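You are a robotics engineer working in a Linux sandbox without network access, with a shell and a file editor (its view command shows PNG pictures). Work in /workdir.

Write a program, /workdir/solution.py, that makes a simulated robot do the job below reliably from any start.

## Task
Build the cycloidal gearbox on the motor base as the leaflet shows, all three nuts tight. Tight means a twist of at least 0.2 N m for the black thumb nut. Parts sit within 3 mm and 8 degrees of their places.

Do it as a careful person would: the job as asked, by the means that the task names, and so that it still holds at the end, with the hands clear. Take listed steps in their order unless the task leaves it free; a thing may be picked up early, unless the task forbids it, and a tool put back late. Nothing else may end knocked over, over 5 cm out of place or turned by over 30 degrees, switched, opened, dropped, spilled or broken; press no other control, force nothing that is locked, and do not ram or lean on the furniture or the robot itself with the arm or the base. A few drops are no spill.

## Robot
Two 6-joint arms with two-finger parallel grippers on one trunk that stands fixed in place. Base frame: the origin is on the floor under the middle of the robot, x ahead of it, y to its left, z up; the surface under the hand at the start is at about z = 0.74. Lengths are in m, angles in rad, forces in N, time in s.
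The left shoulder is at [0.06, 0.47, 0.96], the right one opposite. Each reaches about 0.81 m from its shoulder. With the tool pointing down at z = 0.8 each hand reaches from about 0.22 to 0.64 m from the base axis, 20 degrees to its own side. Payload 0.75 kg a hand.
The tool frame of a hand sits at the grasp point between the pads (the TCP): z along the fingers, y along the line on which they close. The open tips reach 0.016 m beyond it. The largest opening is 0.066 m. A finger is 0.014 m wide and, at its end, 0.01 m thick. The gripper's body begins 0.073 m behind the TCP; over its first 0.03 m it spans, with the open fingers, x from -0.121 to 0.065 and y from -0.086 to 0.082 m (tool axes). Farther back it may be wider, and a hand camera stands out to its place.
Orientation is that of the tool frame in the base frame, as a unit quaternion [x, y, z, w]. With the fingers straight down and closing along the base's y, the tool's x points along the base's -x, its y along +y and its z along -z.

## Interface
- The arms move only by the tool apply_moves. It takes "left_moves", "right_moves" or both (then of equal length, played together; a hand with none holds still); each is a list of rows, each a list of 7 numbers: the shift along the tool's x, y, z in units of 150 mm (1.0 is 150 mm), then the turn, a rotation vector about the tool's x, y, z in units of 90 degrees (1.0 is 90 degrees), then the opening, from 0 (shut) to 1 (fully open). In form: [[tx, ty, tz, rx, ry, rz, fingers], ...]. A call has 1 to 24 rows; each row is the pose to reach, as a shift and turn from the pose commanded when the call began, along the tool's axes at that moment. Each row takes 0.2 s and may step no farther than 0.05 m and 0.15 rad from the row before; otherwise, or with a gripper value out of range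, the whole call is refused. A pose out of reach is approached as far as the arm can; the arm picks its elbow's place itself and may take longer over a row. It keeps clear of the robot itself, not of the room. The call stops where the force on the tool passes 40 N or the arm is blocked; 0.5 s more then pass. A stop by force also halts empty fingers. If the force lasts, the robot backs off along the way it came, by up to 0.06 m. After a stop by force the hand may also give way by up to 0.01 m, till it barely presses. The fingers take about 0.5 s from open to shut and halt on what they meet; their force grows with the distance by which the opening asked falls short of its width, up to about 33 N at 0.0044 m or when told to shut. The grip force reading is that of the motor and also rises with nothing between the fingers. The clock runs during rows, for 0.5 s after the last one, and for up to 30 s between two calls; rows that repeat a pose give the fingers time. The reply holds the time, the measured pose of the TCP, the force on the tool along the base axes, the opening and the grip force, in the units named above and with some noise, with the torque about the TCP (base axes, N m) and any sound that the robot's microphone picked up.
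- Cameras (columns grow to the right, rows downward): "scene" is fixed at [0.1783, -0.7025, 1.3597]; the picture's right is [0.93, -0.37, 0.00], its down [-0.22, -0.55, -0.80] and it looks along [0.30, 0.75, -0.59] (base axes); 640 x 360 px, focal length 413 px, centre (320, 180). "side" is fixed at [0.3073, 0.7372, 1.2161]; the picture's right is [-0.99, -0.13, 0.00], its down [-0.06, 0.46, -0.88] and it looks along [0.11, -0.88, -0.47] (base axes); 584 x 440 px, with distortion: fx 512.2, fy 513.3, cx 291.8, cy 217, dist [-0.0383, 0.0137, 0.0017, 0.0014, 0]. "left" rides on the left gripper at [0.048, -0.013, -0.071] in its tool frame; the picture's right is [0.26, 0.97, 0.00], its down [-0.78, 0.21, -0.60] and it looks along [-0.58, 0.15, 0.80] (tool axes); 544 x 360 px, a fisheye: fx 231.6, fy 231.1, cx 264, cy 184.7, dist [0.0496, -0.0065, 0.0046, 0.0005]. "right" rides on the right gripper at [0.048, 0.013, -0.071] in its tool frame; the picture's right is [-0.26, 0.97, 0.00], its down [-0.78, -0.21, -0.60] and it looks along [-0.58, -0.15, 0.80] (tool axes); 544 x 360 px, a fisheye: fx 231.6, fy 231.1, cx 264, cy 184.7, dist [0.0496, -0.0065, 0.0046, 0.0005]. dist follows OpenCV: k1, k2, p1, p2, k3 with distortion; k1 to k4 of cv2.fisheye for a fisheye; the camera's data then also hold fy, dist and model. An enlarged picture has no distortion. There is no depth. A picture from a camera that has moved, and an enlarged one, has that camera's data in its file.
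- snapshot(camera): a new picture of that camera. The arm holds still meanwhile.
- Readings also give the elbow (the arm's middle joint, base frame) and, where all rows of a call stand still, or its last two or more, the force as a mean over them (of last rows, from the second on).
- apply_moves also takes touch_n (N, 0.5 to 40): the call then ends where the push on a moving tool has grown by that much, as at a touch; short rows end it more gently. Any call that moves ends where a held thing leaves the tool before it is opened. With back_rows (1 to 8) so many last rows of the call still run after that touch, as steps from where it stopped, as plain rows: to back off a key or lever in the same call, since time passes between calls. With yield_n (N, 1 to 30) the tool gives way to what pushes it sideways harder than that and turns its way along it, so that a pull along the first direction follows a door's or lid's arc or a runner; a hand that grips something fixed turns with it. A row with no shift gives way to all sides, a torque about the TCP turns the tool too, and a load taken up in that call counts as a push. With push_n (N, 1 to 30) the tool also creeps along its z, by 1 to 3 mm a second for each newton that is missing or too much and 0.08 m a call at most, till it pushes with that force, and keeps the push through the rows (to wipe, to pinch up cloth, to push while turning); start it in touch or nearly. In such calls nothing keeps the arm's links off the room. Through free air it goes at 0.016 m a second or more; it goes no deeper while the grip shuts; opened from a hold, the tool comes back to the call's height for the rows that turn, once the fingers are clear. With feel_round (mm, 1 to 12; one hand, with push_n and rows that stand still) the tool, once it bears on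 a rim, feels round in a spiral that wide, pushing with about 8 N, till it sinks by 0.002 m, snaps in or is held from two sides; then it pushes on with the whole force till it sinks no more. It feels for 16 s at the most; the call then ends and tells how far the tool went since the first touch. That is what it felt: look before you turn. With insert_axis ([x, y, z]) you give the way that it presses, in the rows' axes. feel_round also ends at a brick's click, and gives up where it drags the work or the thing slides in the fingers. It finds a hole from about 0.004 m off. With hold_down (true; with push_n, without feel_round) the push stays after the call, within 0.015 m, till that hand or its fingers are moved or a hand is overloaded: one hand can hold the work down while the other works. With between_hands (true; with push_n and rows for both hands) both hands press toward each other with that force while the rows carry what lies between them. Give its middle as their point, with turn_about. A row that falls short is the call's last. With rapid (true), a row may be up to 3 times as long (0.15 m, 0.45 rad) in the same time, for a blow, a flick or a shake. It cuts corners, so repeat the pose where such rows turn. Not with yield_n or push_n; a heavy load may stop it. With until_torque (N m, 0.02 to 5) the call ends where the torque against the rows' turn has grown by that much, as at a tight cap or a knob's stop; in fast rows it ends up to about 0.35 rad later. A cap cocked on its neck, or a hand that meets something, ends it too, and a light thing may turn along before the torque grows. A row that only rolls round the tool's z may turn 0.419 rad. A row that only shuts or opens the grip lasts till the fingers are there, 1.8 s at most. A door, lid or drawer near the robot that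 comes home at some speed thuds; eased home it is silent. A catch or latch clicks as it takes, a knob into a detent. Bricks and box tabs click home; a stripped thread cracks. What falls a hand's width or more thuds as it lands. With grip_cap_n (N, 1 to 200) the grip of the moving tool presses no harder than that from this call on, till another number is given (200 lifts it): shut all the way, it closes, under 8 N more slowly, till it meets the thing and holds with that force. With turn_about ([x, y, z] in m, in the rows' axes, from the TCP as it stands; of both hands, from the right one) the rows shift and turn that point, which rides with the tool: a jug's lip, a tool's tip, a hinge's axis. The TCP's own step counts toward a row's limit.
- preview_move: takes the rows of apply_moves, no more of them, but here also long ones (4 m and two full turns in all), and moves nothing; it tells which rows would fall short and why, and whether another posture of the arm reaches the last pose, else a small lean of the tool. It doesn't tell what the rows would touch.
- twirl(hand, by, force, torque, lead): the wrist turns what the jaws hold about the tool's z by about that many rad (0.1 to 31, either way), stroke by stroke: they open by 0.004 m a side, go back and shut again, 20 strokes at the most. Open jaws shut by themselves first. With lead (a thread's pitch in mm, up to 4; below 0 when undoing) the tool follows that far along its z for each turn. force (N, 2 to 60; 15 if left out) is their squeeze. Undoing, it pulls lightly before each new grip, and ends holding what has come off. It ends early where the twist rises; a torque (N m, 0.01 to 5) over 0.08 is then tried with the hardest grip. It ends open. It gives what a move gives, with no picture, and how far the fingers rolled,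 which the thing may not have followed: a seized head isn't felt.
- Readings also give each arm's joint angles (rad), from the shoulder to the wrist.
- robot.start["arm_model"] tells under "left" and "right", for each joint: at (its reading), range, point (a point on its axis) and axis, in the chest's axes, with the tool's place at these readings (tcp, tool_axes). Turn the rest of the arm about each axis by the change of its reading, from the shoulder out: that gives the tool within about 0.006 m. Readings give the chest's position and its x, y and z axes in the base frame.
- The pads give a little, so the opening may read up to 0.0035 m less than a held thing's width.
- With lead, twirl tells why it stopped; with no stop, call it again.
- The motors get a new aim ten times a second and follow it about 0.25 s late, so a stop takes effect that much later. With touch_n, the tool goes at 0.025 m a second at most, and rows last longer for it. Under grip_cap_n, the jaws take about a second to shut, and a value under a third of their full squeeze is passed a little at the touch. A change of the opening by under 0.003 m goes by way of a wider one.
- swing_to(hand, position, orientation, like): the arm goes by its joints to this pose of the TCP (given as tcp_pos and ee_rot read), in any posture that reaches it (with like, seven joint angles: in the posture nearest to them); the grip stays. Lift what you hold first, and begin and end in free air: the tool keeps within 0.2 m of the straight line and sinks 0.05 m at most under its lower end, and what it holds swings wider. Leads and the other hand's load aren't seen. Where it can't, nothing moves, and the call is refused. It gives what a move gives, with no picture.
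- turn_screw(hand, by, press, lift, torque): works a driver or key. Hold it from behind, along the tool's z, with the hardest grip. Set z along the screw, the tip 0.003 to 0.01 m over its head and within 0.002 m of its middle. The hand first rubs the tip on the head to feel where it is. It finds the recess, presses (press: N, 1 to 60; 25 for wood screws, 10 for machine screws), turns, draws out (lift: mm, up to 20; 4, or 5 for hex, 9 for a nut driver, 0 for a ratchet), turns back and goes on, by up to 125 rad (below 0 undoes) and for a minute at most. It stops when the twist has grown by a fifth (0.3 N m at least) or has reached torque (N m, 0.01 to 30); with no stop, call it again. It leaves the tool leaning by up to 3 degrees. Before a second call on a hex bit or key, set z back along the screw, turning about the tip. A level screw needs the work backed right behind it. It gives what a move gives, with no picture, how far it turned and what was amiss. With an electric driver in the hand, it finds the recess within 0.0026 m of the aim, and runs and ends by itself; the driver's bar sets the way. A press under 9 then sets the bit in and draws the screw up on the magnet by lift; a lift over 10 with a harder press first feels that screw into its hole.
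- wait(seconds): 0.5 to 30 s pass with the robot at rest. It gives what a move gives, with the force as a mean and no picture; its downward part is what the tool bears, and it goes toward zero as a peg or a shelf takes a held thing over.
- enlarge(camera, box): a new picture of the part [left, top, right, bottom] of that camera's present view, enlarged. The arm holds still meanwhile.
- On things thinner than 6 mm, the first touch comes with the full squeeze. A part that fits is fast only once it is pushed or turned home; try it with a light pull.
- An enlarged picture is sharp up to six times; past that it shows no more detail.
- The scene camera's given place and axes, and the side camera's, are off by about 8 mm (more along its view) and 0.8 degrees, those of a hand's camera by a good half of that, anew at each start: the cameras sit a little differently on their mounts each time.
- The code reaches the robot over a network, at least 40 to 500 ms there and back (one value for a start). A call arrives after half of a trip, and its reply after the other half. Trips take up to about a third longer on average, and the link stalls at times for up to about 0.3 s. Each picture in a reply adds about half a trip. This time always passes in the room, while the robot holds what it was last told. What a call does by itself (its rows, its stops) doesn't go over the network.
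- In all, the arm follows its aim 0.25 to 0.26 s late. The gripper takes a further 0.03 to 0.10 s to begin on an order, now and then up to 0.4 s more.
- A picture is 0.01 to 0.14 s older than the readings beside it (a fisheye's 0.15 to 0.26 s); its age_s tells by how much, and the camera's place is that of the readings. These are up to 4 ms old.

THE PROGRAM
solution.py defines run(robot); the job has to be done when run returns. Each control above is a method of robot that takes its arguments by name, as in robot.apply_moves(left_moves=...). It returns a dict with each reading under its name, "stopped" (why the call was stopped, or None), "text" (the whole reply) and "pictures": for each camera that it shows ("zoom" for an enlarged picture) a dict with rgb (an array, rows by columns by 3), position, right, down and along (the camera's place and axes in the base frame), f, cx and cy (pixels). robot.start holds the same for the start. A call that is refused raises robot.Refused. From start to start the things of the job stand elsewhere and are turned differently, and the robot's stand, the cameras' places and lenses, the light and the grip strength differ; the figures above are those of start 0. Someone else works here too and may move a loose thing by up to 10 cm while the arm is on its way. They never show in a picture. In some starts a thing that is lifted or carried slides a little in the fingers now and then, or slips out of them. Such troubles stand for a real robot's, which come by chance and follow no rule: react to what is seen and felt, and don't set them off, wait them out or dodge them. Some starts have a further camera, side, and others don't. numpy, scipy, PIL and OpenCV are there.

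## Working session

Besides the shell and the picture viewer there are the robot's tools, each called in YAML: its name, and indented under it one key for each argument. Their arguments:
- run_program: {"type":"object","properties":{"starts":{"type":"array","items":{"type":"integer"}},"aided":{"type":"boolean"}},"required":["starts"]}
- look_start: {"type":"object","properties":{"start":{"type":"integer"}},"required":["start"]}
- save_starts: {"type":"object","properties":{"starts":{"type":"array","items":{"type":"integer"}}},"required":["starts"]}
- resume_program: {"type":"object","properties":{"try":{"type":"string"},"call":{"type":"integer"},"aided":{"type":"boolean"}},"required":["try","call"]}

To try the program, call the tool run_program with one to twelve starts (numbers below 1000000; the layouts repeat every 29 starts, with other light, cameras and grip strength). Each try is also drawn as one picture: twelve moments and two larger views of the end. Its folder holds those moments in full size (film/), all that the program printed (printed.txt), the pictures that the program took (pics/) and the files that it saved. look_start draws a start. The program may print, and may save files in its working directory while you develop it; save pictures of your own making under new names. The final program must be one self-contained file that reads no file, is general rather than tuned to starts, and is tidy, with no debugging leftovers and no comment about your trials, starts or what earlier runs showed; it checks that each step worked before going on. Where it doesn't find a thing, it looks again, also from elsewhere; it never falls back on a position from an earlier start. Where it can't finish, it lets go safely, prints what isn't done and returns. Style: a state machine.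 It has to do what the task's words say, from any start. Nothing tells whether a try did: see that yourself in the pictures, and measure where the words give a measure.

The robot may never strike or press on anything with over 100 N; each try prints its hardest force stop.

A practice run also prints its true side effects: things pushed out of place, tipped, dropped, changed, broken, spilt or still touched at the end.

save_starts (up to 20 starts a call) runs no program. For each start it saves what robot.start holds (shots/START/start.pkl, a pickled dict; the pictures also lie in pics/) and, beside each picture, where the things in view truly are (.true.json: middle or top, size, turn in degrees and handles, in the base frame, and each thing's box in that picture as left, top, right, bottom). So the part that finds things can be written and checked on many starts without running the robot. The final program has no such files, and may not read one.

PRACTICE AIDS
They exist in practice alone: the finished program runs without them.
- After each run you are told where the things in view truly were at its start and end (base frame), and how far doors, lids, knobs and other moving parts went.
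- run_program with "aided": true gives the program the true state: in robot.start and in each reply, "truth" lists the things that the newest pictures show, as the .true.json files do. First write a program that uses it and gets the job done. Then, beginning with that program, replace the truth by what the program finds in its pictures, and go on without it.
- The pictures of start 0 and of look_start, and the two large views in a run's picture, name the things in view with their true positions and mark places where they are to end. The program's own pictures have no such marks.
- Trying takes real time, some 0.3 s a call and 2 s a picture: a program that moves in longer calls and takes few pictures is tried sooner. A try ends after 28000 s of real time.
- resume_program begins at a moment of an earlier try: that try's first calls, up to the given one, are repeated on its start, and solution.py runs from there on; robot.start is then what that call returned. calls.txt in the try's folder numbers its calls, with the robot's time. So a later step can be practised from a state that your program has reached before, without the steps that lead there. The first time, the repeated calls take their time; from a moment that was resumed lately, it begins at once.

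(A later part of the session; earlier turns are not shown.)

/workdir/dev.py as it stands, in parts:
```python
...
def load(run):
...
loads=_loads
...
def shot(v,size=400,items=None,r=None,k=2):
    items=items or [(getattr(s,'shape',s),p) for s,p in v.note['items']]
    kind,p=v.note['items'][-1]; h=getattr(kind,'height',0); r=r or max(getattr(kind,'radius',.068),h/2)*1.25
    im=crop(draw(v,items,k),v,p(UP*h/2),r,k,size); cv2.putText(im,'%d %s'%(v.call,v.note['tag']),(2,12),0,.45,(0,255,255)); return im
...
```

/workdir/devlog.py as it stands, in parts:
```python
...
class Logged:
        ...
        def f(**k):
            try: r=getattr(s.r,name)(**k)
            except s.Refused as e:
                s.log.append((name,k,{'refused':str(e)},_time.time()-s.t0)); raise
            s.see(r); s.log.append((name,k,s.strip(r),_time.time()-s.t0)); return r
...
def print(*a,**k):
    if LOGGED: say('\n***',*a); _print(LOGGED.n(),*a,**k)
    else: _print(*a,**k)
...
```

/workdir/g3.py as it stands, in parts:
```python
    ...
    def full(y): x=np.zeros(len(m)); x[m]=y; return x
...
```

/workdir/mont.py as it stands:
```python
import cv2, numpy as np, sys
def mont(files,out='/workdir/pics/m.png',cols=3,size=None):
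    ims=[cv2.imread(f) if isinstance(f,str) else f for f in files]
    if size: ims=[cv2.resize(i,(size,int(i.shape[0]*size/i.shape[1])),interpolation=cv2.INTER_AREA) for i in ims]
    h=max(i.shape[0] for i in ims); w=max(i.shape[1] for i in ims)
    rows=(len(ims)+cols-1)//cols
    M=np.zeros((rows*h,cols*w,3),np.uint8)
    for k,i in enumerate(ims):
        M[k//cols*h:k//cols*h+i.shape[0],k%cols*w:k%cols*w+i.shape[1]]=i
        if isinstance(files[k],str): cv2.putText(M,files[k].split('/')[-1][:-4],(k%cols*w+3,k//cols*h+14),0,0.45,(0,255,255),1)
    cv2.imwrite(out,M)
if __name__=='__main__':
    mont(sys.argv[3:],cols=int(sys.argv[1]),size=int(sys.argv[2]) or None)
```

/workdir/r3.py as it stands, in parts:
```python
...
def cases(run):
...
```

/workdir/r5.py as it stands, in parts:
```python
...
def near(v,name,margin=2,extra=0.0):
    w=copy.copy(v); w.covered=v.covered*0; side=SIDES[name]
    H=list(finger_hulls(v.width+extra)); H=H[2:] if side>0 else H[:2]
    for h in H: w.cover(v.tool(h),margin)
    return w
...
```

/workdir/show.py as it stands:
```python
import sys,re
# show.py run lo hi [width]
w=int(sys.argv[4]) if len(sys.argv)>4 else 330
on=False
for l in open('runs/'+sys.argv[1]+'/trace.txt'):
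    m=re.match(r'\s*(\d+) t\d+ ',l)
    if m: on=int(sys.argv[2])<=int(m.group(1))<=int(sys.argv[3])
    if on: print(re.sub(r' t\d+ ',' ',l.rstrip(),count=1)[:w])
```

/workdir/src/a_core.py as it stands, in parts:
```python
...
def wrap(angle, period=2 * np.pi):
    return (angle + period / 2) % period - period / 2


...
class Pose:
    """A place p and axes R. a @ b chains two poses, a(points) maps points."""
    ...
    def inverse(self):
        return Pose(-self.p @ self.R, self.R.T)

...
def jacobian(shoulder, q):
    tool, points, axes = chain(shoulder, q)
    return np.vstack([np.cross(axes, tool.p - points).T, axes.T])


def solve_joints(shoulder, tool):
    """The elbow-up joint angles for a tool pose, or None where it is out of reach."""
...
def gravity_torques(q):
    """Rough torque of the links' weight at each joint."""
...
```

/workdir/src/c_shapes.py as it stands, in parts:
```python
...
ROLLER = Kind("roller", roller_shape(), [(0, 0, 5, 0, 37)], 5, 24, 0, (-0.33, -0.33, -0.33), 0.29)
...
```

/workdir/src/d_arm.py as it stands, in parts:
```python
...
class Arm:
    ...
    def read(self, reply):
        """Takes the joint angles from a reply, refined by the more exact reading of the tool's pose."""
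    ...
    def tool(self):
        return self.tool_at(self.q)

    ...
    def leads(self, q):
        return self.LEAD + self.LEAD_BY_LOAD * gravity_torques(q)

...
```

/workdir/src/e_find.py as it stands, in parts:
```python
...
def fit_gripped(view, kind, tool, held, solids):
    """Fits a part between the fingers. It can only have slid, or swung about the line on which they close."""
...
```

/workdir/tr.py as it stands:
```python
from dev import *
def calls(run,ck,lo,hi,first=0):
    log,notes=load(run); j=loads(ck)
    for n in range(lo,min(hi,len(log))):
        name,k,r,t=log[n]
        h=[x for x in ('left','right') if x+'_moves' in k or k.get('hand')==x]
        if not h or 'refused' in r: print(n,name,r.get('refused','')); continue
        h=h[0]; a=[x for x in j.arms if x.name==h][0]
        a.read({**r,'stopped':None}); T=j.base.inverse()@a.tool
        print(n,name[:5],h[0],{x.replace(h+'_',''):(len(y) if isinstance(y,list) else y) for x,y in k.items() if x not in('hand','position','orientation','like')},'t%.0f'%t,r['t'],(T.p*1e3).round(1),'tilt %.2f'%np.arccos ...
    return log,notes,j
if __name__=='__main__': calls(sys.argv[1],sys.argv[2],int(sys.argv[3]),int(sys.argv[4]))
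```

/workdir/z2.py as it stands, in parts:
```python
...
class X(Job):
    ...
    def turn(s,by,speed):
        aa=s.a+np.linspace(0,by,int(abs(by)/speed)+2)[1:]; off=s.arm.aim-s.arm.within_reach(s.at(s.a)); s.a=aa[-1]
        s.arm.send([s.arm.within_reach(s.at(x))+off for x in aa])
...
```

View /tmp/a.png

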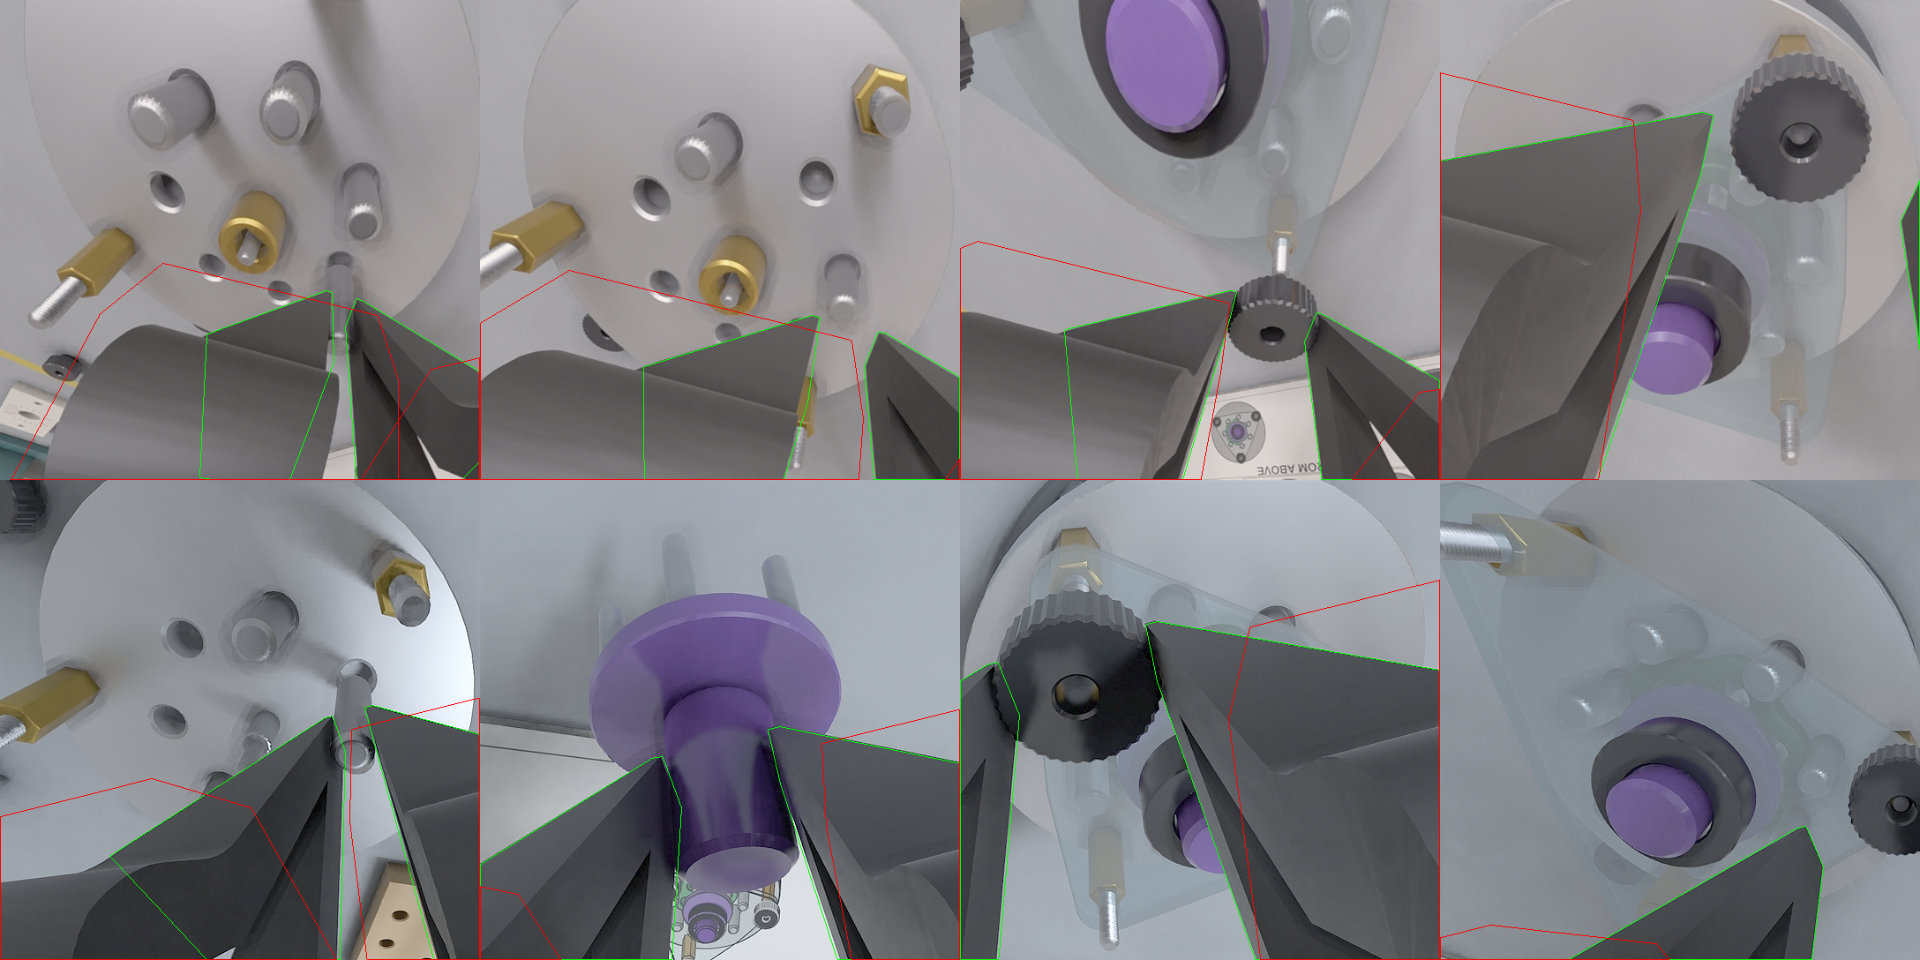

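```bash
cd /workdir; sed -i 's/H=H\[2:\] if side>0 else H\[:2\]/H=H[2:3] if side>0 else H[:1]/' r5.py; python3 r5.py 038_start4 038_start1 038_start6 | cut -c1-200 | awk 'NR%3!=2'
```

```text
038_start4 roller 154 left tilt -0.08 
    0.86/106 (0.1,-0.1,-0.4,9.7) 0.89/106 (0.1,0.1,-0.4,-1.8) 0.83/105 (0.3,-0.2,-0.4,3.4) 0.82/70 (0.0,0.2,-0.0,2.0) 
038_start4 roller 174 left tilt -0.11 
    0.87/112 (-0.1,0.0,0.2,-0.0) 0.86/110 (-0.1,-0.1,-0.1,-5.8) 0.72/107 (0.0,-0.1,0.7,16.6) 0.74/72 (0.4,0.1,-0.3,9.8) 
038_start4 roller 195 left tilt -0.02 
    0.81/110 (-0.1,0.0,0.4,0.0) 0.85/109 (0.3,-0.2,-0.9,-7.8) 0.76/109 (-0.4,-0.3,0.9,3.0) 0.73/76 (0.3,0.3,0.0,9.7) 
038_start4 roller 215 left tilt -0.23 
    0.90/104 (0.2,-0.1,-0.6,7.1) 0.82/103 (-0.0,0.1,0.2,3.7) 0.79/100 (0.0,0.1,0.4,10.9) 0.83/64 (0.1,0.0,-0.2,-5.9) 
038_start4 roller 238 right tilt -0.49 
    0.89/126 (-0.0,-0.0,0.1,2.0) 0.88/122 (-0.1,0.0,0.3,5.0) 0.85/123 (0.0,0.0,0.0,1.0) 0.84/84 (0.1,0.1,-0.8,-13.7) 
038_start4 roller 261 left tilt 0.38 
    0.79/97 (-0.2,0.1,0.5,-65.2) 0.89/102 (3.8,-0.4,1.4,117.0) 0.86/103 (-0.3,0.1,0.9,2.0) 0.83/100 (0.0,0.3,-0.4,-4.6) 0.52/94 (-3.9,-0.1,-1.2,-49.2) 
038_start4 roller 332 left tilt -0.74 
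    0.85/103 (0.2,-0.1,-0.9,32.0) 0.89/103 (-0.0,0.1,0.2,15.0) 
038_start4 roller 389 left tilt -0.14 
    0.87/108 (0.1,-0.1,-0.4,2.8) 0.82/107 (-0.1,0.1,0.0,-0.5) 0.78/105 (0.5,-0.3,-1.0,-5.3) 0.77/68 (-0.1,0.2,0.2,0.9) 
038_start1 roller 264 right tilt -0.00 
    0.86/140 (-0.1,-0.1,0.4,2.3) 0.83/138 (0.1,0.1,-0.0,2.2) 0.75/135 (2.0,0.2,-0.2,53.2) 0.78/134 (-0.8,-0.0,0.4,-9.5) 0.86/145 (-0.3,-0.2,-0.6,-16.7) 
038_start1 roller 309 right tilt -0.01 
    0.89/140 (-0.1,-0.0,0.3,1.7) 0.86/139 (0.0,0.1,0.1,2.2) 0.82/137 (-0.1,0.1,-0.0,-2.1) 0.85/122 (1.7,0.1,0.0,56.3) 0.70/122 (-11.2,0.6,8.0,-481.9) 
038_start1 roller 342 right tilt -0.01 
    0.87/141 (-0.1,-0.0,0.4,1.6) 0.88/136 (0.1,-0.0,-0.0,3.4) 0.86/133 (-0.1,-0.0,0.2,1.2) 0.85/95 (-0.3,0.0,0.1,-4.7) 
038_start1 roller 364 right tilt -0.18 
    0.88/129 (-0.1,-0.0,0.3,2.4) 0.86/123 (-0.1,0.1,0.2,1.9) 0.83/119 (-0.0,0.1,-0.2,-2.9) 0.80/117 (-0.2,-0.5,-0.1,1.1) 0.89/126 (-3.5,0.4,0.6,-110.5) 
038_start1 roller 444 right tilt -0.28 
    0.90/133 (-0.1,0.0,0.2,2.8) 0.88/128 (0.0,-0.0,0.0,2.1) 0.87/120 (-0.1,-0.0,0.2,2.2) 0.79/86 (0.3,-0.0,-0.3,7.1) 
038_start1 roller 466 right tilt -0.57 
    0.87/135 (-0.0,-0.0,0.1,1.7) 0.87/130 (0.2,0.1,0.0,6.0) 0.86/130 (-0.0,0.0,-0.1,-3.2) 0.85/93 (0.2,0.1,-0.3,-2.0) 
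038_start1 roller 520 left tilt 0.18 
    0.83/117 (0.0,-0.0,-0.0,-0.8) 0.85/117 (0.1,0.0,-0.2,-0.8) 
038_start1 roller 539 right tilt -0.14 
    0.90/129 (-0.1,-0.0,0.3,2.2) 0.87/127 (-0.1,-0.0,0.0,-4.9) 0.83/123 (0.1,0.1,0.1,4.8) 0.82/91 (0.8,-0.3,-0.3,20.0) 
038_start6 roller 113 left tilt -0.06 
    0.81/131 (0.2,-0.1,-0.7,-22.6) 0.85/130 (0.2,-0.1,-0.4,-2.8) 0.75/130 (0.2,-0.0,-0.0,6.9) 0.75/92 (0.0,0.1,0.1,8.3) 
038_start6 roller 135 left tilt -0.12 
    0.84/119 (0.1,-0.1,-0.5,-15.1) 0.80/118 (-0.4,0.2,1.0,4.7) 0.66/117 (0.6,0.1,-0.8,5.0) 0.77/79 (-0.2,-0.0,0.5,8.1) 
038_start6 roller 157 left tilt -0.02 
    0.88/125 (0.1,-0.0,-0.2,-1.2) 0.84/125 (0.1,-0.0,-0.2,-1.1) 0.68/125 (-0.0,-0.1,0.4,5.5) 0.75/105 (1.1,0.2,-0.0,40.4) 0.85/125 (-2.8,-0.4,-0.5,-98.8) 
038_start6 roller 191 left tilt -0.15 
    0.83/116 (0.2,-0.1,-0.7,-2.5) 0.85/113 (-0.1,0.1,0.1,1.0) 0.80/112 (0.4,-0.1,-0.7,-4.6) 0.77/75 (0.4,0.1,-0.5,5.2) 
038_start6 roller 211 left tilt -0.23 
    0.88/112 (-0.2,0.0,0.3,-18.3) 0.79/111 (-0.1,0.1,0.5,5.2) 0.79/111 (-0.1,0.1,0.6,14.7) 0.82/73 (0.6,-0.2,-0.6,1.9) 
038_start6 roller 231 left tilt -0.22 
    0.87/114 (0.2,-0.1,-0.6,-3.0) 0.82/111 (-0.2,0.1,0.4,3.4) 0.71/111 (0.0,0.0,0.2,5.9) 0.78/73 (0.3,0.0,-0.5,-2.0) 
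038_start6 roller 292 left tilt -0.38 
    0.88/113 (-0.0,0.0,0.0,-4.3) 0.85/112 (-0.2,0.1,0.4,5.5) 0.81/110 (0.1,-0.0,-0.0,1.9) 0.86/76 (0.5,-0.0,-0.5,8.7) 
```

```bash
cd /workdir; for s in 1 4 6 8; do grep -h -B1 "short of" runs/038_start$s/trace.txt | grep insert | sed 's/base [^)]*)//g' | cut -c1-520; done; echo; grep -h " insert" runs/038_start8/trace.txt | sed 's/base [^)]*)//g' | cut -c1-420 | head -9
```

```text
  266 t992 insert hand 0.89 (0.1,0.1,-0.1,2.7,0.0)  off (-0.9,0.8,72.6,-6.8,-2.1,1.5) go (0.2,0.8,-1.7) hand 0.74 (2.9,0.2,0.7,86.7,0.1)  off (-2.2,-0.9,14.1,-60.7,66.6,1.5) go (0.2,-0.5,-1.5) go (1.0,-0.1,1.0) go (2.0,0.9,6.2) hand 0.75 (-0.5,-0.1,-3.0,6.1,0.0)  off (2.5,1.4,11.9,5.3,-2.1,2.8) 
  278 t1022 insert hand 0.88 (-0.0,-0.0,0.0,-0.4,-0.0)  off (0.7,-0.1,74.8,-1.8,-8.1,1.1) go (0.4,-0.1,-2.2) hand 0.69 (2.6,0.3,-1.2,55.4,-0.0)  off (-1.9,-1.3,15.9,-34.1,40.8,1.0) go (-0.6,-0.1,-0.9) go (-0.0,-0.5,2.3) go (1.0,0.9,7.2) hand 0.77 (-0.0,-0.1,0.9,28.0,0.1)  off (1.4,0.8,8.4,-13.5,17.4,1.8) 
  310 t1117 insert hand 0.85 (0.1,0.1,-0.1,1.5,-0.0)  off (-0.2,-0.3,76.0,-1.9,-3.2,3.8) go (0.6,0.1,0.3) hand 0.80 (0.1,0.2,-0.8,-6.5,0.0)  off (0.8,0.2,18.1,0.5,0.1,0.5) go (0.9,0.0,-0.5) go (0.3,0.6,1.3) go (1.3,1.8,5.9) hand 0.86 (1.2,-0.0,-0.6,31.9,0.0)  off (0.6,0.8,9.0,-28.1,8.7,6.7) 
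  366 t1288 insert hand 0.91 (0.1,0.1,-0.4,-3.5,0.5)  off (-2.3,0.8,75.7,3.8,-3.3,-5.0) go (0.7,-1.4,-0.6) hand 0.79 (-0.2,0.0,0.5,11.9,-0.7)  off (1.3,-1.1,16.0,-8.1,5.9,4.9) go (0.2,0.8,-0.6) go (0.2,0.9,0.2) go (1.3,1.1,5.1) hand 0.81 (1.1,-0.1,-0.1,-0.0,0.5)  off (0.6,0.5,7.8,3.9,-3.9,-0.5) 
  263 t956 insert hand 0.90 (-2.1,-0.0,-0.9,6.4,-0.4)  off (-0.3,-0.2,75.7,-1.8,-3.8,-1.1) go (1.0,-0.3,0.1) hand 0.78 (-5.0,-0.0,-9.9,-341.2,-0.1)  off (-1.5,7.2,24.6,321.2,113.8,1.0) go (0.8,-0.4,0.7) go (2.5,-0.7,5.2) hand 0.73 (0.7,0.2,-0.5,-6.3,2.9)  off (2.7,-1.5,13.9,-3.1,-13.7,0.9) 
  882 t3567 insert hand 0.87 (-0.2,0.1,0.4,-3.4,0.6)  off (0.1,-1.5,26.0,3.6,-10.8,9.6) go (-0.3,-1.9,0.7) hand 0.84 (0.0,0.0,0.0,1.7,0.4)  off (0.1,-1.8,14.6,3.2,-4.9,1.9) go (0.4,-1.1,1.2) go (2.7,-1.1,2.3) go (2.8,-2.2,9.4) hand 0.87 (0.7,-0.0,-0.5,53.1,0.1)  off (2.6,-2.0,7.0,18.3,26.9,-0.2) 
  159 t623 insert hand 0.85 (0.3,-0.1,-0.7,2.4,0.0)  off (0.4,1.2,73.2,8.2,-4.2,1.1) go (-0.4,1.0,-1.6) hand 0.70 (0.6,0.1,-0.9,8.8,-0.2)  off (-0.7,1.8,16.6,8.3,5.9,-1.6) go (-0.4,-0.1,-2.7) go (0.0,-0.9,2.6) go (1.1,-0.8,6.9) hand 0.83 (-0.0,0.0,-0.2,5.6,0.2)  off (1.1,-1.0,9.6,4.6,-1.7,-2.4) 
  642 t2588 insert hand 0.82 (-0.0,0.0,0.1,-5.1,0.2)  off (1.1,1.9,26.9,5.6,-13.3,-4.1) go (0.3,-0.1,0.2) hand 0.82 (0.1,0.0,-0.1,2.6,0.3)  off (0.2,-0.3,14.2,-5.8,-4.5,3.1) go (0.7,0.1,0.5) go (1.4,0.7,2.7) go (2.0,2.7,6.8) hand 0.82 (2.8,0.1,-2.1,194.8,-0.4)  off (0.4,0.3,5.3,-143.4,110.1,2.9) 

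  94 t431 insert hand 0.88 (0.0,0.0,-0.1,-2.3,14.7)  off (1.0,0.7,65.0,5.0,4.1,-14.0) go (0.4,-0.6,-1.2) hand 0.84 (-0.0,0.0,0.1,1.9,7.9)  off (0.4,-0.4,36.9,-8.0,-0.7,-10.6) go (0.5,0.7,0.9) go (0.9,-0.8,-1.1) go (0.3,-0.6,-1.1) go (-0.3,-0.3,-1.5) go (0.2,-0.2,1.9) go (-0.2,0.0,-1.5) go (0.0,0.0,3.8) hand 0.85 (-0.0,0.1,0.1,0.8,3.2)  off (0.1,-0.0,0.5,-2.0,2.7,-3.4) w22.7 go (-0.3,-1.0,-2.8) 
  117 t531 insert hand 0.88 (-0.1,-0.0,0.1,-0.6,-0.0)  off (1.3,-1.0,74.6,3.7,-5.9,-4.0) go (0.5,0.3,-0.0) hand 0.80 (0.2,0.1,-0.1,2.2,0.0)  off (0.7,0.3,17.1,-2.1,0.5,3.9) go (0.5,0.6,-2.3) go (0.2,1.2,0.9) go (0.2,0.0,-0.1) go (0.3,-0.2,2.4) hand 0.82 (-0.0,0.1,0.1,3.0,0.0)  off (0.3,0.1,-0.2,-1.0,3.0,0.6) w14.3 go (-0.4,-1.0,-2.8) 
  137 t594 insert hand 0.86 (0.2,0.1,-0.6,-5.7,0.1)  off (-3.1,-0.5,70.9,6.1,2.0,1.5) go (1.2,-0.6,-0.6) hand 0.80 (0.2,0.0,-0.0,5.1,0.1)  off (1.1,-0.6,16.4,-8.3,6.1,2.0) go (-0.5,0.2,-2.7) go (-0.2,0.0,-0.9) go (-0.1,-0.0,-0.0) go (0.6,0.3,2.9) hand 0.85 (-0.1,0.1,0.7,16.2,0.3)  off (0.5,0.5,-0.8,-8.3,13.1,0.3) w14.6 go (-0.3,-1.6,-2.5) 
  157 t654 insert hand 0.90 (-0.1,-0.1,0.3,4.7,-1.1)  off (1.2,-0.7,74.4,4.1,-9.2,-2.9) go (-2.1,-1.8,-5.3) hand 0.88 (-0.2,0.0,0.3,0.0,0.5)  off (-2.1,-1.8,11.4,-12.4,6.0,-0.4) go (0.1,-0.3,-1.8) go (-0.7,-0.6,0.0) go (-0.3,0.2,-0.1) go (0.1,0.5,2.2) hand 0.75 (0.2,-0.0,-0.1,5.8,-0.1)  off (0.2,0.4,-0.7,-6.0,-1.2,1.9) w14.2 go (0.6,-1.2,-3.6) 
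  181 t726 insert hand 0.87 (0.1,-0.1,-0.1,-0.4,-0.9)  off (-0.8,-2.0,79.4,-3.7,-2.4,7.1) go (0.1,0.8,-2.8) hand 0.80 (0.3,-0.0,-1.0,-13.1,-0.4)  off (-0.0,1.2,14.9,-3.8,-9.5,1.9) go (-0.9,0.5,-2.6) go (-0.0,-0.4,-3.2) go (0.0,-0.3,1.6) go (0.3,-0.5,3.7) hand 0.68 (0.3,0.0,0.3,27.9,-1.0)  off (0.1,-0.5,0.4,11.5,26.1,-6.0) w15.7 go (-1.1,0.6,-2.4) 
  203 t794 insert hand 0.87 (0.2,0.1,-0.4,-3.4,0.3)  off (-1.0,2.5,79.2,1.5,-4.4,-1.6) go (-1.3,-0.4,-2.3) hand 0.80 (0.2,0.0,-0.2,2.4,0.5)  off (-0.9,-0.1,13.0,-0.3,0.8,-7.2) go (0.6,0.7,-2.6) go (-0.2,0.7,-1.9) go (0.4,0.1,-2.3) go (0.0,0.1,2.5) hand 0.75 (0.2,0.0,0.0,12.3,0.8)  off (0.3,-0.1,0.2,10.8,-1.9,3.1) w14.5 go (-0.7,0.4,-2.8) 
  224 t850 insert hand 0.87 (-0.1,0.1,0.4,6.9,-1.4)  off (-0.5,1.0,79.3,6.9,2.4,6.3) go (0.2,0.2,-1.3) hand 0.66 (0.3,0.1,0.2,28.1,-0.6)  off (0.7,0.1,15.2,27.3,12.6,-1.0) go (0.2,1.0,-2.0) go (-0.3,0.8,0.2) go (0.1,-0.0,-0.1) go (0.3,-0.5,2.5) hand 0.74 (0.4,-0.3,-0.2,3.0,0.6)  off (-0.3,-0.2,-0.8,5.1,1.7,-2.1) w14.7 go (-0.4,1.0,-2.1) 
  347 t1295 insert hand 0.87 (-0.1,0.0,0.0,-5.3,0.1)  off (-0.4,0.7,73.7,-2.6,-0.8,-3.3) go (-0.0,0.5,-0.9) hand 0.86 (-0.1,-0.1,0.5,22.7,-1.5)  off (-0.1,0.6,15.8,2.2,30.3,0.5) go (0.4,-0.5,-1.9) go (-0.1,-0.2,-0.5) go (0.1,0.3,-0.3) go (0.4,0.2,2.1) hand 0.82 (0.6,-0.1,-0.2,12.7,0.3)  off (-0.0,0.3,-0.7,7.7,8.5,2.1) w14.2 go (-0.7,-1.1,-3.4) 
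  369 t1359 insert hand 0.83 (-0.0,0.1,-0.0,0.1,-0.2)  off (0.6,-0.4,65.0,5.3,0.6,0.4) go (0.5,0.3,0.2) hand 0.82 (-0.0,-0.1,0.0,-1.1,0.3)  off (0.9,0.7,33.9,4.1,-4.7,0.5) go (-0.2,0.2,-0.1) go (0.3,-0.2,-0.9) go (0.2,-0.1,-0.7) go (-0.7,0.1,-1.4) go (-0.2,-0.5,-1.2) go (0.6,-0.3,3.0) hand 0.80 (0.0,0.1,-0.0,0.9,-0.8)  off (0.4,-0.4,0.1,0.3,0.1,0.1) w28.5 go (-0.5,-1.1,-2.3) 
```

```bash
cd /workdir; cat > r7.py <<'E'
from r5 import *
ims=[]; run='runs/038_start1'; log,_=load(run)
for seq in cases(run):
    if seq[0].call in (264,309,364):
        held=seq[0].held; name=log[seq[0].call][1]['camera']
        for v in seq[1:5]:
            w=near(v,name); f=fit_gripped(w,ROLLER,v.tool,held,v.solids); held=v.tool.inverse()@f.pose
            w.note=dict(v.note,items=[(ROLLER,f.pose)]); ims.append(shot(w,400,r=0.028))
mont(ims,'/tmp/a.png',4)
E
python3 r7.py
```

```text
(no output)
```

View /tmp/a.png

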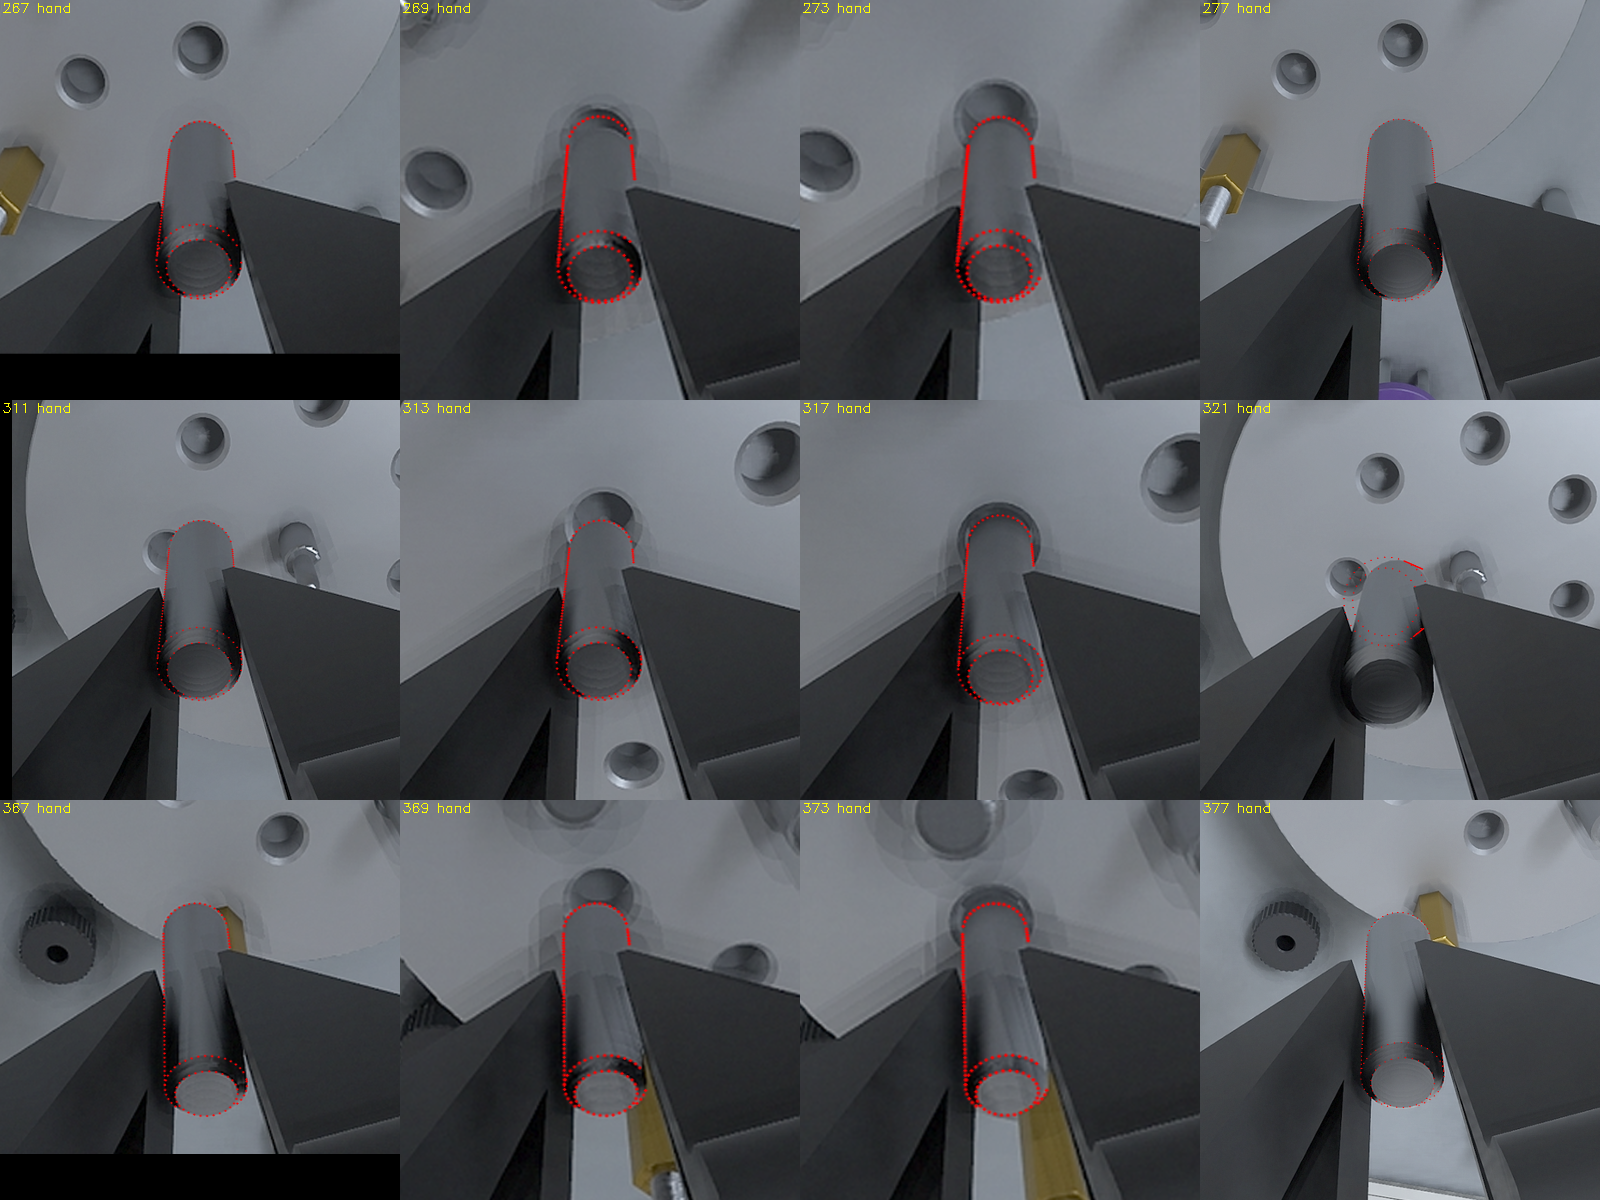

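```bash
cd /workdir; cat > r8.py <<'E'
from dev import *
import re
def data(run):
    log,notes=_l(run+'/log.pkl'); j=loads(sorted(glob.glob(run+'/ck_*.pkl'))[0]); out=[]
    marks=[(int(m.group(1)),m.group(2)) for m in re.finditer(r'(\d+) t\d+ (\w+)',open(run+'/trace.txt').read())]
    cmd={}
    for n,(name,k,r,t) in enumerate(log[1:],1):
        h=[x for x in ('left','right') if x+'_moves' in k or k.get('hand')==x]
        if not h or 'refused' in r: continue
        h=h[0]; a=[x for x in j.arms if x.name==h][0]; q0=a.q; a.read({**r,'stopped':None})
        state=[s for m,s in marks if m<n][-1]
        if name=='swing_to': cmd[h]=Pose(k['position'],Rotation.from_quat(k['orientation']).as_matrix()); continue
        if cmd.get(h) is None: continue
        rows=np.array(k[h+'_moves']); P=[cmd[h]@Pose(x[:3]*.15,turn(x[3:6]*np.pi/2)) for x in rows]; cmd[h]=P[-1]
        if r.get('stopped') or 'out of reach' in r['text']: cmd[h]=None; continue
        if len(rows)<3 or abs(rows[-1]-rows[-2]).max()>1e-9: continue
        A=np.array([solve_joints(a.shoulder,p) for p in P]); d=wrap(np.diff(A,axis=0)); way=np.full(6,-1); last=np.zeros(6)
        for i in range(6):
            s=np.nonzero(abs(d[:,i])>1e-5)[0]
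            if len(s) and abs(a.q[i]-q0[i])>0.002: way[i]=d[s[-1],i]<0; last[i]=d[s[-1],i]
        free=state in('prepare','survey','approach','take','bring','choose') or (state=='insert' and log[n-1][0]=='enlarge' and log[n+1][0]=='enlarge')
        res=wrap(A[-1]-a.q)-a.leads(a.q)[way,range(6)]
        out.append(dict(n=n,h=h,way=way,res=res,q=a.q,free=free,state=state,last=last,J=jacobian(a.shoulder,a.q),moved=a.q-q0,held=rows[-1,6]==0,g=gravity_torques(a.q)))
    return out
_l=loads
if __name__=='__main__':
  R={r:data('runs/'+r) for r in '038_start1 038_start4 038_start6 038_start8 037_start0 037_start19 037_start2 037_start3'.split()}
  pickle.dump(R,open('/tmp/R.pkl','wb'))
  for r,D in R.items():
    for h in ('left','right'):
        X=[d for d in D if d['h']==h and d['free'] and d['state'] in('take','insert')]
        print(r,h,len(X),' | '.join(' '.join('%4.1f±%3.1f'%(np.mean(x)*1e3,np.std(x)*1e3) if len(x:=[d['res'][i] for d in X if d['way'][i]==w])>2 else '   -    ' for i in range(6)) for w in (0,1)))
E
python3 r8.py
```

```text
038_start1 left 9    -      2.8±3.3 -3.9±4.8  0.4±1.5  6.7±4.8 -0.6±1.3 |    -     -1.1±3.1 -3.8±2.3  5.3±1.7  7.1±2.3  2.2±2.4
038_start1 right 60 -1.2±2.1 -1.4±4.1 -1.4±6.0 -0.6±3.1 -3.9±6.4 -0.6±2.5 | -0.3±1.7 -5.3±5.5  4.5±9.7  0.9±2.9  0.4±4.9  2.4±3.8
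038_start4 left 51 -0.3±2.4 -1.6±2.8  3.0±4.8 -1.6±3.4 -1.0±3.7  0.0±4.6 |  0.1±1.1 -3.4±3.1  0.8±4.4  0.9±3.5 -1.3±4.2  0.7±3.2
038_start4 right 15    -     -1.2±2.0  2.2±6.9  1.5±2.4  2.5±1.7 -0.9±3.3 | -1.1±0.6 -3.0±2.6  1.0±8.2  2.9±3.0 -0.1±4.5 -2.4±4.4
038_start6 left 54 -0.1±1.6 -1.5±3.6 -0.7±5.7 -3.2±3.4  0.0±3.9 -2.6±3.1 |  1.6±1.9 -1.6±2.1  0.2±6.5  0.6±2.7  0.5±5.3  1.3±3.6
038_start6 right 9    -      2.7±1.5 -3.1±4.6 -2.0±5.4    -     -1.6±4.8 | -1.6±3.1 -5.0±1.8    -      3.4±6.7  1.0±4.0  1.7±5.6
038_start8 left 18 -1.7±1.3 -1.7±3.7  1.1±6.6 -1.9±3.2 -3.3±8.3 -1.6±2.4 |    -     -5.2±2.1  2.4±8.0  2.4±2.4 -0.5±7.5 -0.8±5.3
038_start8 right 51 -0.2±1.4  0.9±3.1 -0.3±4.6 -0.6±5.8  0.5±3.7 -2.0±5.1 |  1.0±1.1 -3.8±2.1 -2.3±3.7  4.4±5.7  2.1±4.1 -2.2±7.9
037_start0 left 0    -        -        -        -        -        -     |    -        -        -        -        -        -    
037_start0 right 8    -     -0.0±3.1  3.2±5.4  0.0±3.3    -        -     | -0.8±1.4    -        -        -     -0.7±4.1 -1.3±3.8
037_start19 left 0    -        -        -        -        -        -     |    -        -        -        -        -        -    
037_start19 right 8    -     -2.1±2.8  1.0±2.7  0.4±3.4    -      2.3±4.4 | -0.3±0.5 -6.4±2.8  3.3±2.3  0.8±3.2 -0.6±4.8  1.0±2.7
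037_start2 left 4    -     -1.7±1.2    -        -        -        -     |    -        -        -        -     -3.9±1.3    -    
037_start2 right 4    -        -        -        -        -        -     |    -        -        -        -     -1.7±4.4    -    
037_start3 left 0    -        -        -        -        -        -     |    -        -        -        -        -        -    
037_start3 right 8    -     -2.0±1.4 -0.9±3.9    -        -     -0.2±3.0 |    -        -      3.8±4.2 -0.1±2.9 -0.0±3.0  4.4±1.4
```

```bash
cd /workdir; cat > r9.py <<'E'
import pickle,numpy as np
np.set_printoptions(suppress=True,precision=2,linewidth=200)
R=pickle.load(open('/tmp/R.pkl','rb'))
for mode in ('way','both'):
 for g in (0,0.15,0.3,0.5,0.7):
    E=[];J=[]
    for r,D in R.items():
        est={h:np.zeros((2,6)) for h in ('left','right')}
        for d in D:
            m=d['way']>=0; e=est[d['h']]
            err=np.where(m,d['res']-e[d['way'],range(6)],0)
            if d['free'] and d['state'] in('take','insert'): E.append(d['J'][:3]@err); J.append(err)
            if d['free'] and abs(err).max()<0.03:
                for i in np.nonzero(m)[0]:
                    e[d['way'][i],i]+=g*err[i]
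                    if mode=='both': e[1-d['way'][i],i]+=g*err[i]*0.5
    E=np.array(E)*1e3; print(mode,g,len(E),E.mean(0),E.std(0),np.percentile(np.hypot(E[:,0],E[:,1]),[50,90,99]),np.array(J).std(0)*1e3)
# dependence on size of the move / last speed
for i in range(6):
    X=[(abs(d['moved'][i]),abs(d['last'][i]),d['res'][i]*(1-2*d['way'][i])) for D in R.values() for d in D if d['free'] and d['way'][i]>=0]; X=np.array(X)*1e3
    print(i,[ '%d:%.1f±%.1f'%(lo,X[m,2].mean(),X[m,2].std()) for lo,hi in ((0,1),(1,3),(3,6),(6,12),(12,25),(25,50),(50,500)) if (m:=(X[:,1]>=lo)&(X[:,1]<hi)).sum()>5])
E
python3 r9.py
```

```text
way 0 299 [0.12 0.05 0.93] [1.01 0.98 1.94] [1.03 2.21 3.94] [1.1  3.75 5.82 3.52 5.09 4.04]
way 0.15 299 [0.28 0.   0.62] [1.04 1.05 2.25] [0.94 2.48 4.18] [1.06 4.37 5.84 3.26 5.15 3.94]
way 0.3 299 [0.3  0.03 0.6 ] [1.08 1.1  2.25] [1.   2.46 4.37] [1.14 4.18 6.04 3.33 5.23 4.04]
way 0.5 299 [0.32 0.05 0.61] [1.15 1.15 2.37] [1.01 2.73 4.9 ] [1.27 4.12 6.49 3.43 5.5  4.24]
way 0.7 299 [0.43 0.14 1.18] [1.4  1.54 4.81] [1.02 3.25 7.32] [1.4  8.37 7.03 3.56 5.93 4.5 ]
both 0 299 [0.12 0.05 0.93] [1.01 0.98 1.94] [1.03 2.21 3.94] [1.1  3.75 5.82 3.52 5.09 4.04]
both 0.15 299 [0.3  0.   0.58] [1.04 1.04 2.19] [0.97 2.48 4.  ] [1.04 4.27 5.84 3.25 5.15 3.92]
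both 0.3 299 [0.32 0.03 0.59] [1.08 1.05 2.18] [1.   2.53 4.33] [1.1  4.09 6.03 3.24 5.21 4.  ]
both 0.5 299 [0.34 0.05 0.63] [1.13 1.11 2.27] [1.02 2.66 4.63] [1.2  4.02 6.46 3.27 5.43 4.16]
both 0.7 299 [0.48 0.18 1.26] [1.38 1.48 4.7 ] [1.09 3.07 7.82] [1.29 8.11 6.99 3.36 5.75 4.4 ]
0 ['0:-1.6±2.1', '1:0.2±1.7', '3:0.6±2.0', '6:0.2±2.5', '12:0.7±2.4', '25:0.8±2.9', '50:0.0±2.7']
1 ['0:-12.7±17.1', '1:-3.5±8.1', '3:-2.1±6.7', '6:-1.4±5.6', '12:1.2±4.2', '25:-0.9±6.1', '50:-1.8±12.6']
2 ['0:-4.5±10.0', '1:-2.0±6.0', '3:0.5±6.4', '6:1.0±6.5', '12:-0.6±14.0', '25:1.5±13.5', '50:0.3±22.2']
3 ['0:-2.3±2.9', '1:-0.9±3.3', '3:-0.2±3.1', '6:-0.2±4.1', '12:0.2±4.2', '25:1.4±3.0']
4 ['0:-3.5±7.0', '3:-1.7±3.8', '6:-1.2±8.2', '12:-0.6±5.9', '25:0.9±10.8', '50:1.8±14.8']
5 ['0:-2.4±3.5', '1:-0.6±4.4', '3:-0.2±3.7', '6:0.5±4.7', '12:-0.3±3.7', '25:1.2±3.4', '50:0.7±4.0']
```

```bash
cd /workdir; python3 show.py 038_start1 305 340 420; python3 tr.py runs/038_start1 runs/038_start1/ck_318.pkl 311 326 2>/dev/null | cut -c1-220 || ls runs/038_start1/ck*
```

```text
  308 bring hand 0.90 (-0.2,0.1,-0.4,1.0,0.0) seat 0.0
  310 insert hand 0.85 (0.1,0.1,-0.1,1.5,-0.0) base 0.82/293 (-0.2,0.5,0.6,-2.2) off (-0.2,-0.3,76.0,-1.9,-3.2,3.8) go (0.6,0.1,0.3) hand 0.80 (0.1,0.2,-0.8,-6.5,0.0) base 0.80/186 (-0.4,-0.3,0.8,2.7) off (0.8,0.2,18.1,0.5,0.1,0.5) go (0.9,0.0,-0.5) go (0.3,0.6,1.3) go (1.3,1.8,5.9) hand 0.86 (1.2,-0.0,-0.6,31.9,0.0) base 0.79/181 (0.3,0.2,0.7,-1.3) off (0.6,0.8,9.0,-28.1,8.7,6.7)
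*** Setback: the roller stops 9 mm short of its seat
  317 recover
  320 bring hand 0.78 (-3.6,-0.1,-1.4,-87.3,0.1) seat 0.3
  322 insert hand 0.87 (-0.6,-0.0,1.1,-32.4,0.6) base 0.80/549 (0.3,-0.3,0.6,-0.3) off (1.6,0.7,73.1,-2.5,-32.8,3.8) go (-0.2,-0.7,1.2) hand 0.77 (-0.4,0.0,1.4,7.1,0.4) base 0.81/368 (-0.3,-0.3,1.0,-0.7) off (0.4,-0.3,16.5,-7.7,4.9,-0.3) go (0.3,0.5,-0.1) go (0.4,-1.4,0.2) go (0.3,-0.4,0.7) go (0.6,-0.3,2.2) hand 0.77 (1.0,-0.0,-0.1,22.8,-0.6) base 0.81/341 (0.0,-0.2,0.8,0.8) off (-0.5,-0.0,-0.5,9.7,24.1,-0.4) w14.8 
  332 inspect base 0.82/445 (-0.4,-0.0,0.1,-0.4) seated 0.81 (-0.0,0.0,1.4,0.0)
333 choose plan right tilt 0.01 cost 0.0
  333 approach roller [ 0.33 -0.14] look 0.82 (1.7,0.3,-0.0,0.0) plan right tilt 0.00 cost 0.0
  336 take go (-1.2,0.6,-1.1) look 0.88 (-0.2,-0.3,0.7,0.0) go (1.0,1.6,0.6) w8.2 go (-0.1,-1.1,-1.2)
```

```bash
cd /workdir; python3 tr.py runs/038_start1 runs/038_start1/ck_317.pkl 311 326 | cut -c1-220; cat > /tmp/t.py <<'E'
from r5 import *
ims=[]; run='runs/038_start1'; log,_=load(run)
for seq in cases(run):
    if seq[0].call in (309,):
        for v in seq[2:8]:
            v.note=dict(v.note,items=[(ROLLER,v.tool@seq[0].held)]); ims.append(shot(v,300,r=0.028))
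mont(ims,'/tmp/a.png',6)
E
PYTHONPATH=. python3 /tmp/t.py
```

```text
311 enlarge 
312 apply r {'moves': 14} t1123 818.6 [  1.8 -30.5  46.7] tilt 0.01 [ 0.6   0.56  1.47  0.    1.1  -0.48] w8.5 [1.4, 1.6, 3.2] [-0.1, 0.12, -0.02] 
313 enlarge 
314 apply r {'moves': 5} t1128 821.2 [  2.  -30.7  41.1] tilt 0.00 [ 0.6   0.57  1.47  0.    1.09 -0.47] w8.5 [0.1, -0.2, 3.3] [-0.11, 0.24, -0.05] 
315 apply r {'moves': 4} t1129 822.9 [  1.3 -30.1  37.6] tilt 0.00 [ 0.6   0.57  1.48 -0.    1.08 -0.47] w8.5 [3.5, 0.2, 7.2] [-0.18, 0.29, -0.06] 
316 apply r {'moves': 5} t1132 824.8 [  2.4 -28.9  36.9] tilt 0.01 [ 0.6   0.58  1.48  0.    1.07 -0.48] w8.5 [-0.1, -0.9, 12.9] [-0.31, 0.35, 0.02] 
317 enlarge 
318 wait 
319 apply r {'moves': 8} t1139 829.4 [ -1.7 -32.6 129.8] tilt 0.04 [ 0.6   0.48  1.32  0.    1.38 -0.48] w8.8 [-0.6, -0.2, -5.1] [0.02, -0.23, 0.02] 
320 swing r {} t1141 830.5 [ -4.3 -34.3 139.5] tilt 0.07 [ 0.6   0.48  1.29  0.    1.44 -0.48] w8.8 [-8.8, -4.7, -2.0] [0.11, -0.13, -0.02] 
321 enlarge 
322 apply r {'moves': 16} t1149 835.4 [  3.9 -32.4 101.3] tilt 0.09 [0.57 0.54 1.31 0.05 1.36 0.53] w8.8 [0.2, -0.1, 2.8] [-0.18, 0.14, 0.02] 
323 enlarge 
324 apply r {'moves': 14} t1156 840.0 [  3.4 -33.9  46.3] tilt 0.12 [0.56 0.62 1.36 0.07 1.25 0.52] w8.8 [1.4, 1.3, 3.3] [-0.18, 0.16, 0.0] 
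325 enlarge Traceback (most recent call last):
  File "/tmp/t.py", line 1, in <module>
    from r5 import *
  File "/workdir/r5.py", line 1, in <module>
    from r3 import *
  File "/workdir/r3.py", line 1, in <module>
    from dev import *
  File "/workdir/dev.py", line 2, in <module>
    for f in sorted(glob.glob('/workdir/src/[a-h]_*.py')): exec(compile(open(f).read(),f,'exec'))
                                                           ~~~~^^^^^^^^^^^^^^^^^^^^^^^^^^^^^^^^^^
  File "/workdir/src/a_core.py", line 3, in <module>
    import cv2
ModuleNotFoundError: No module named 'cv2'
```

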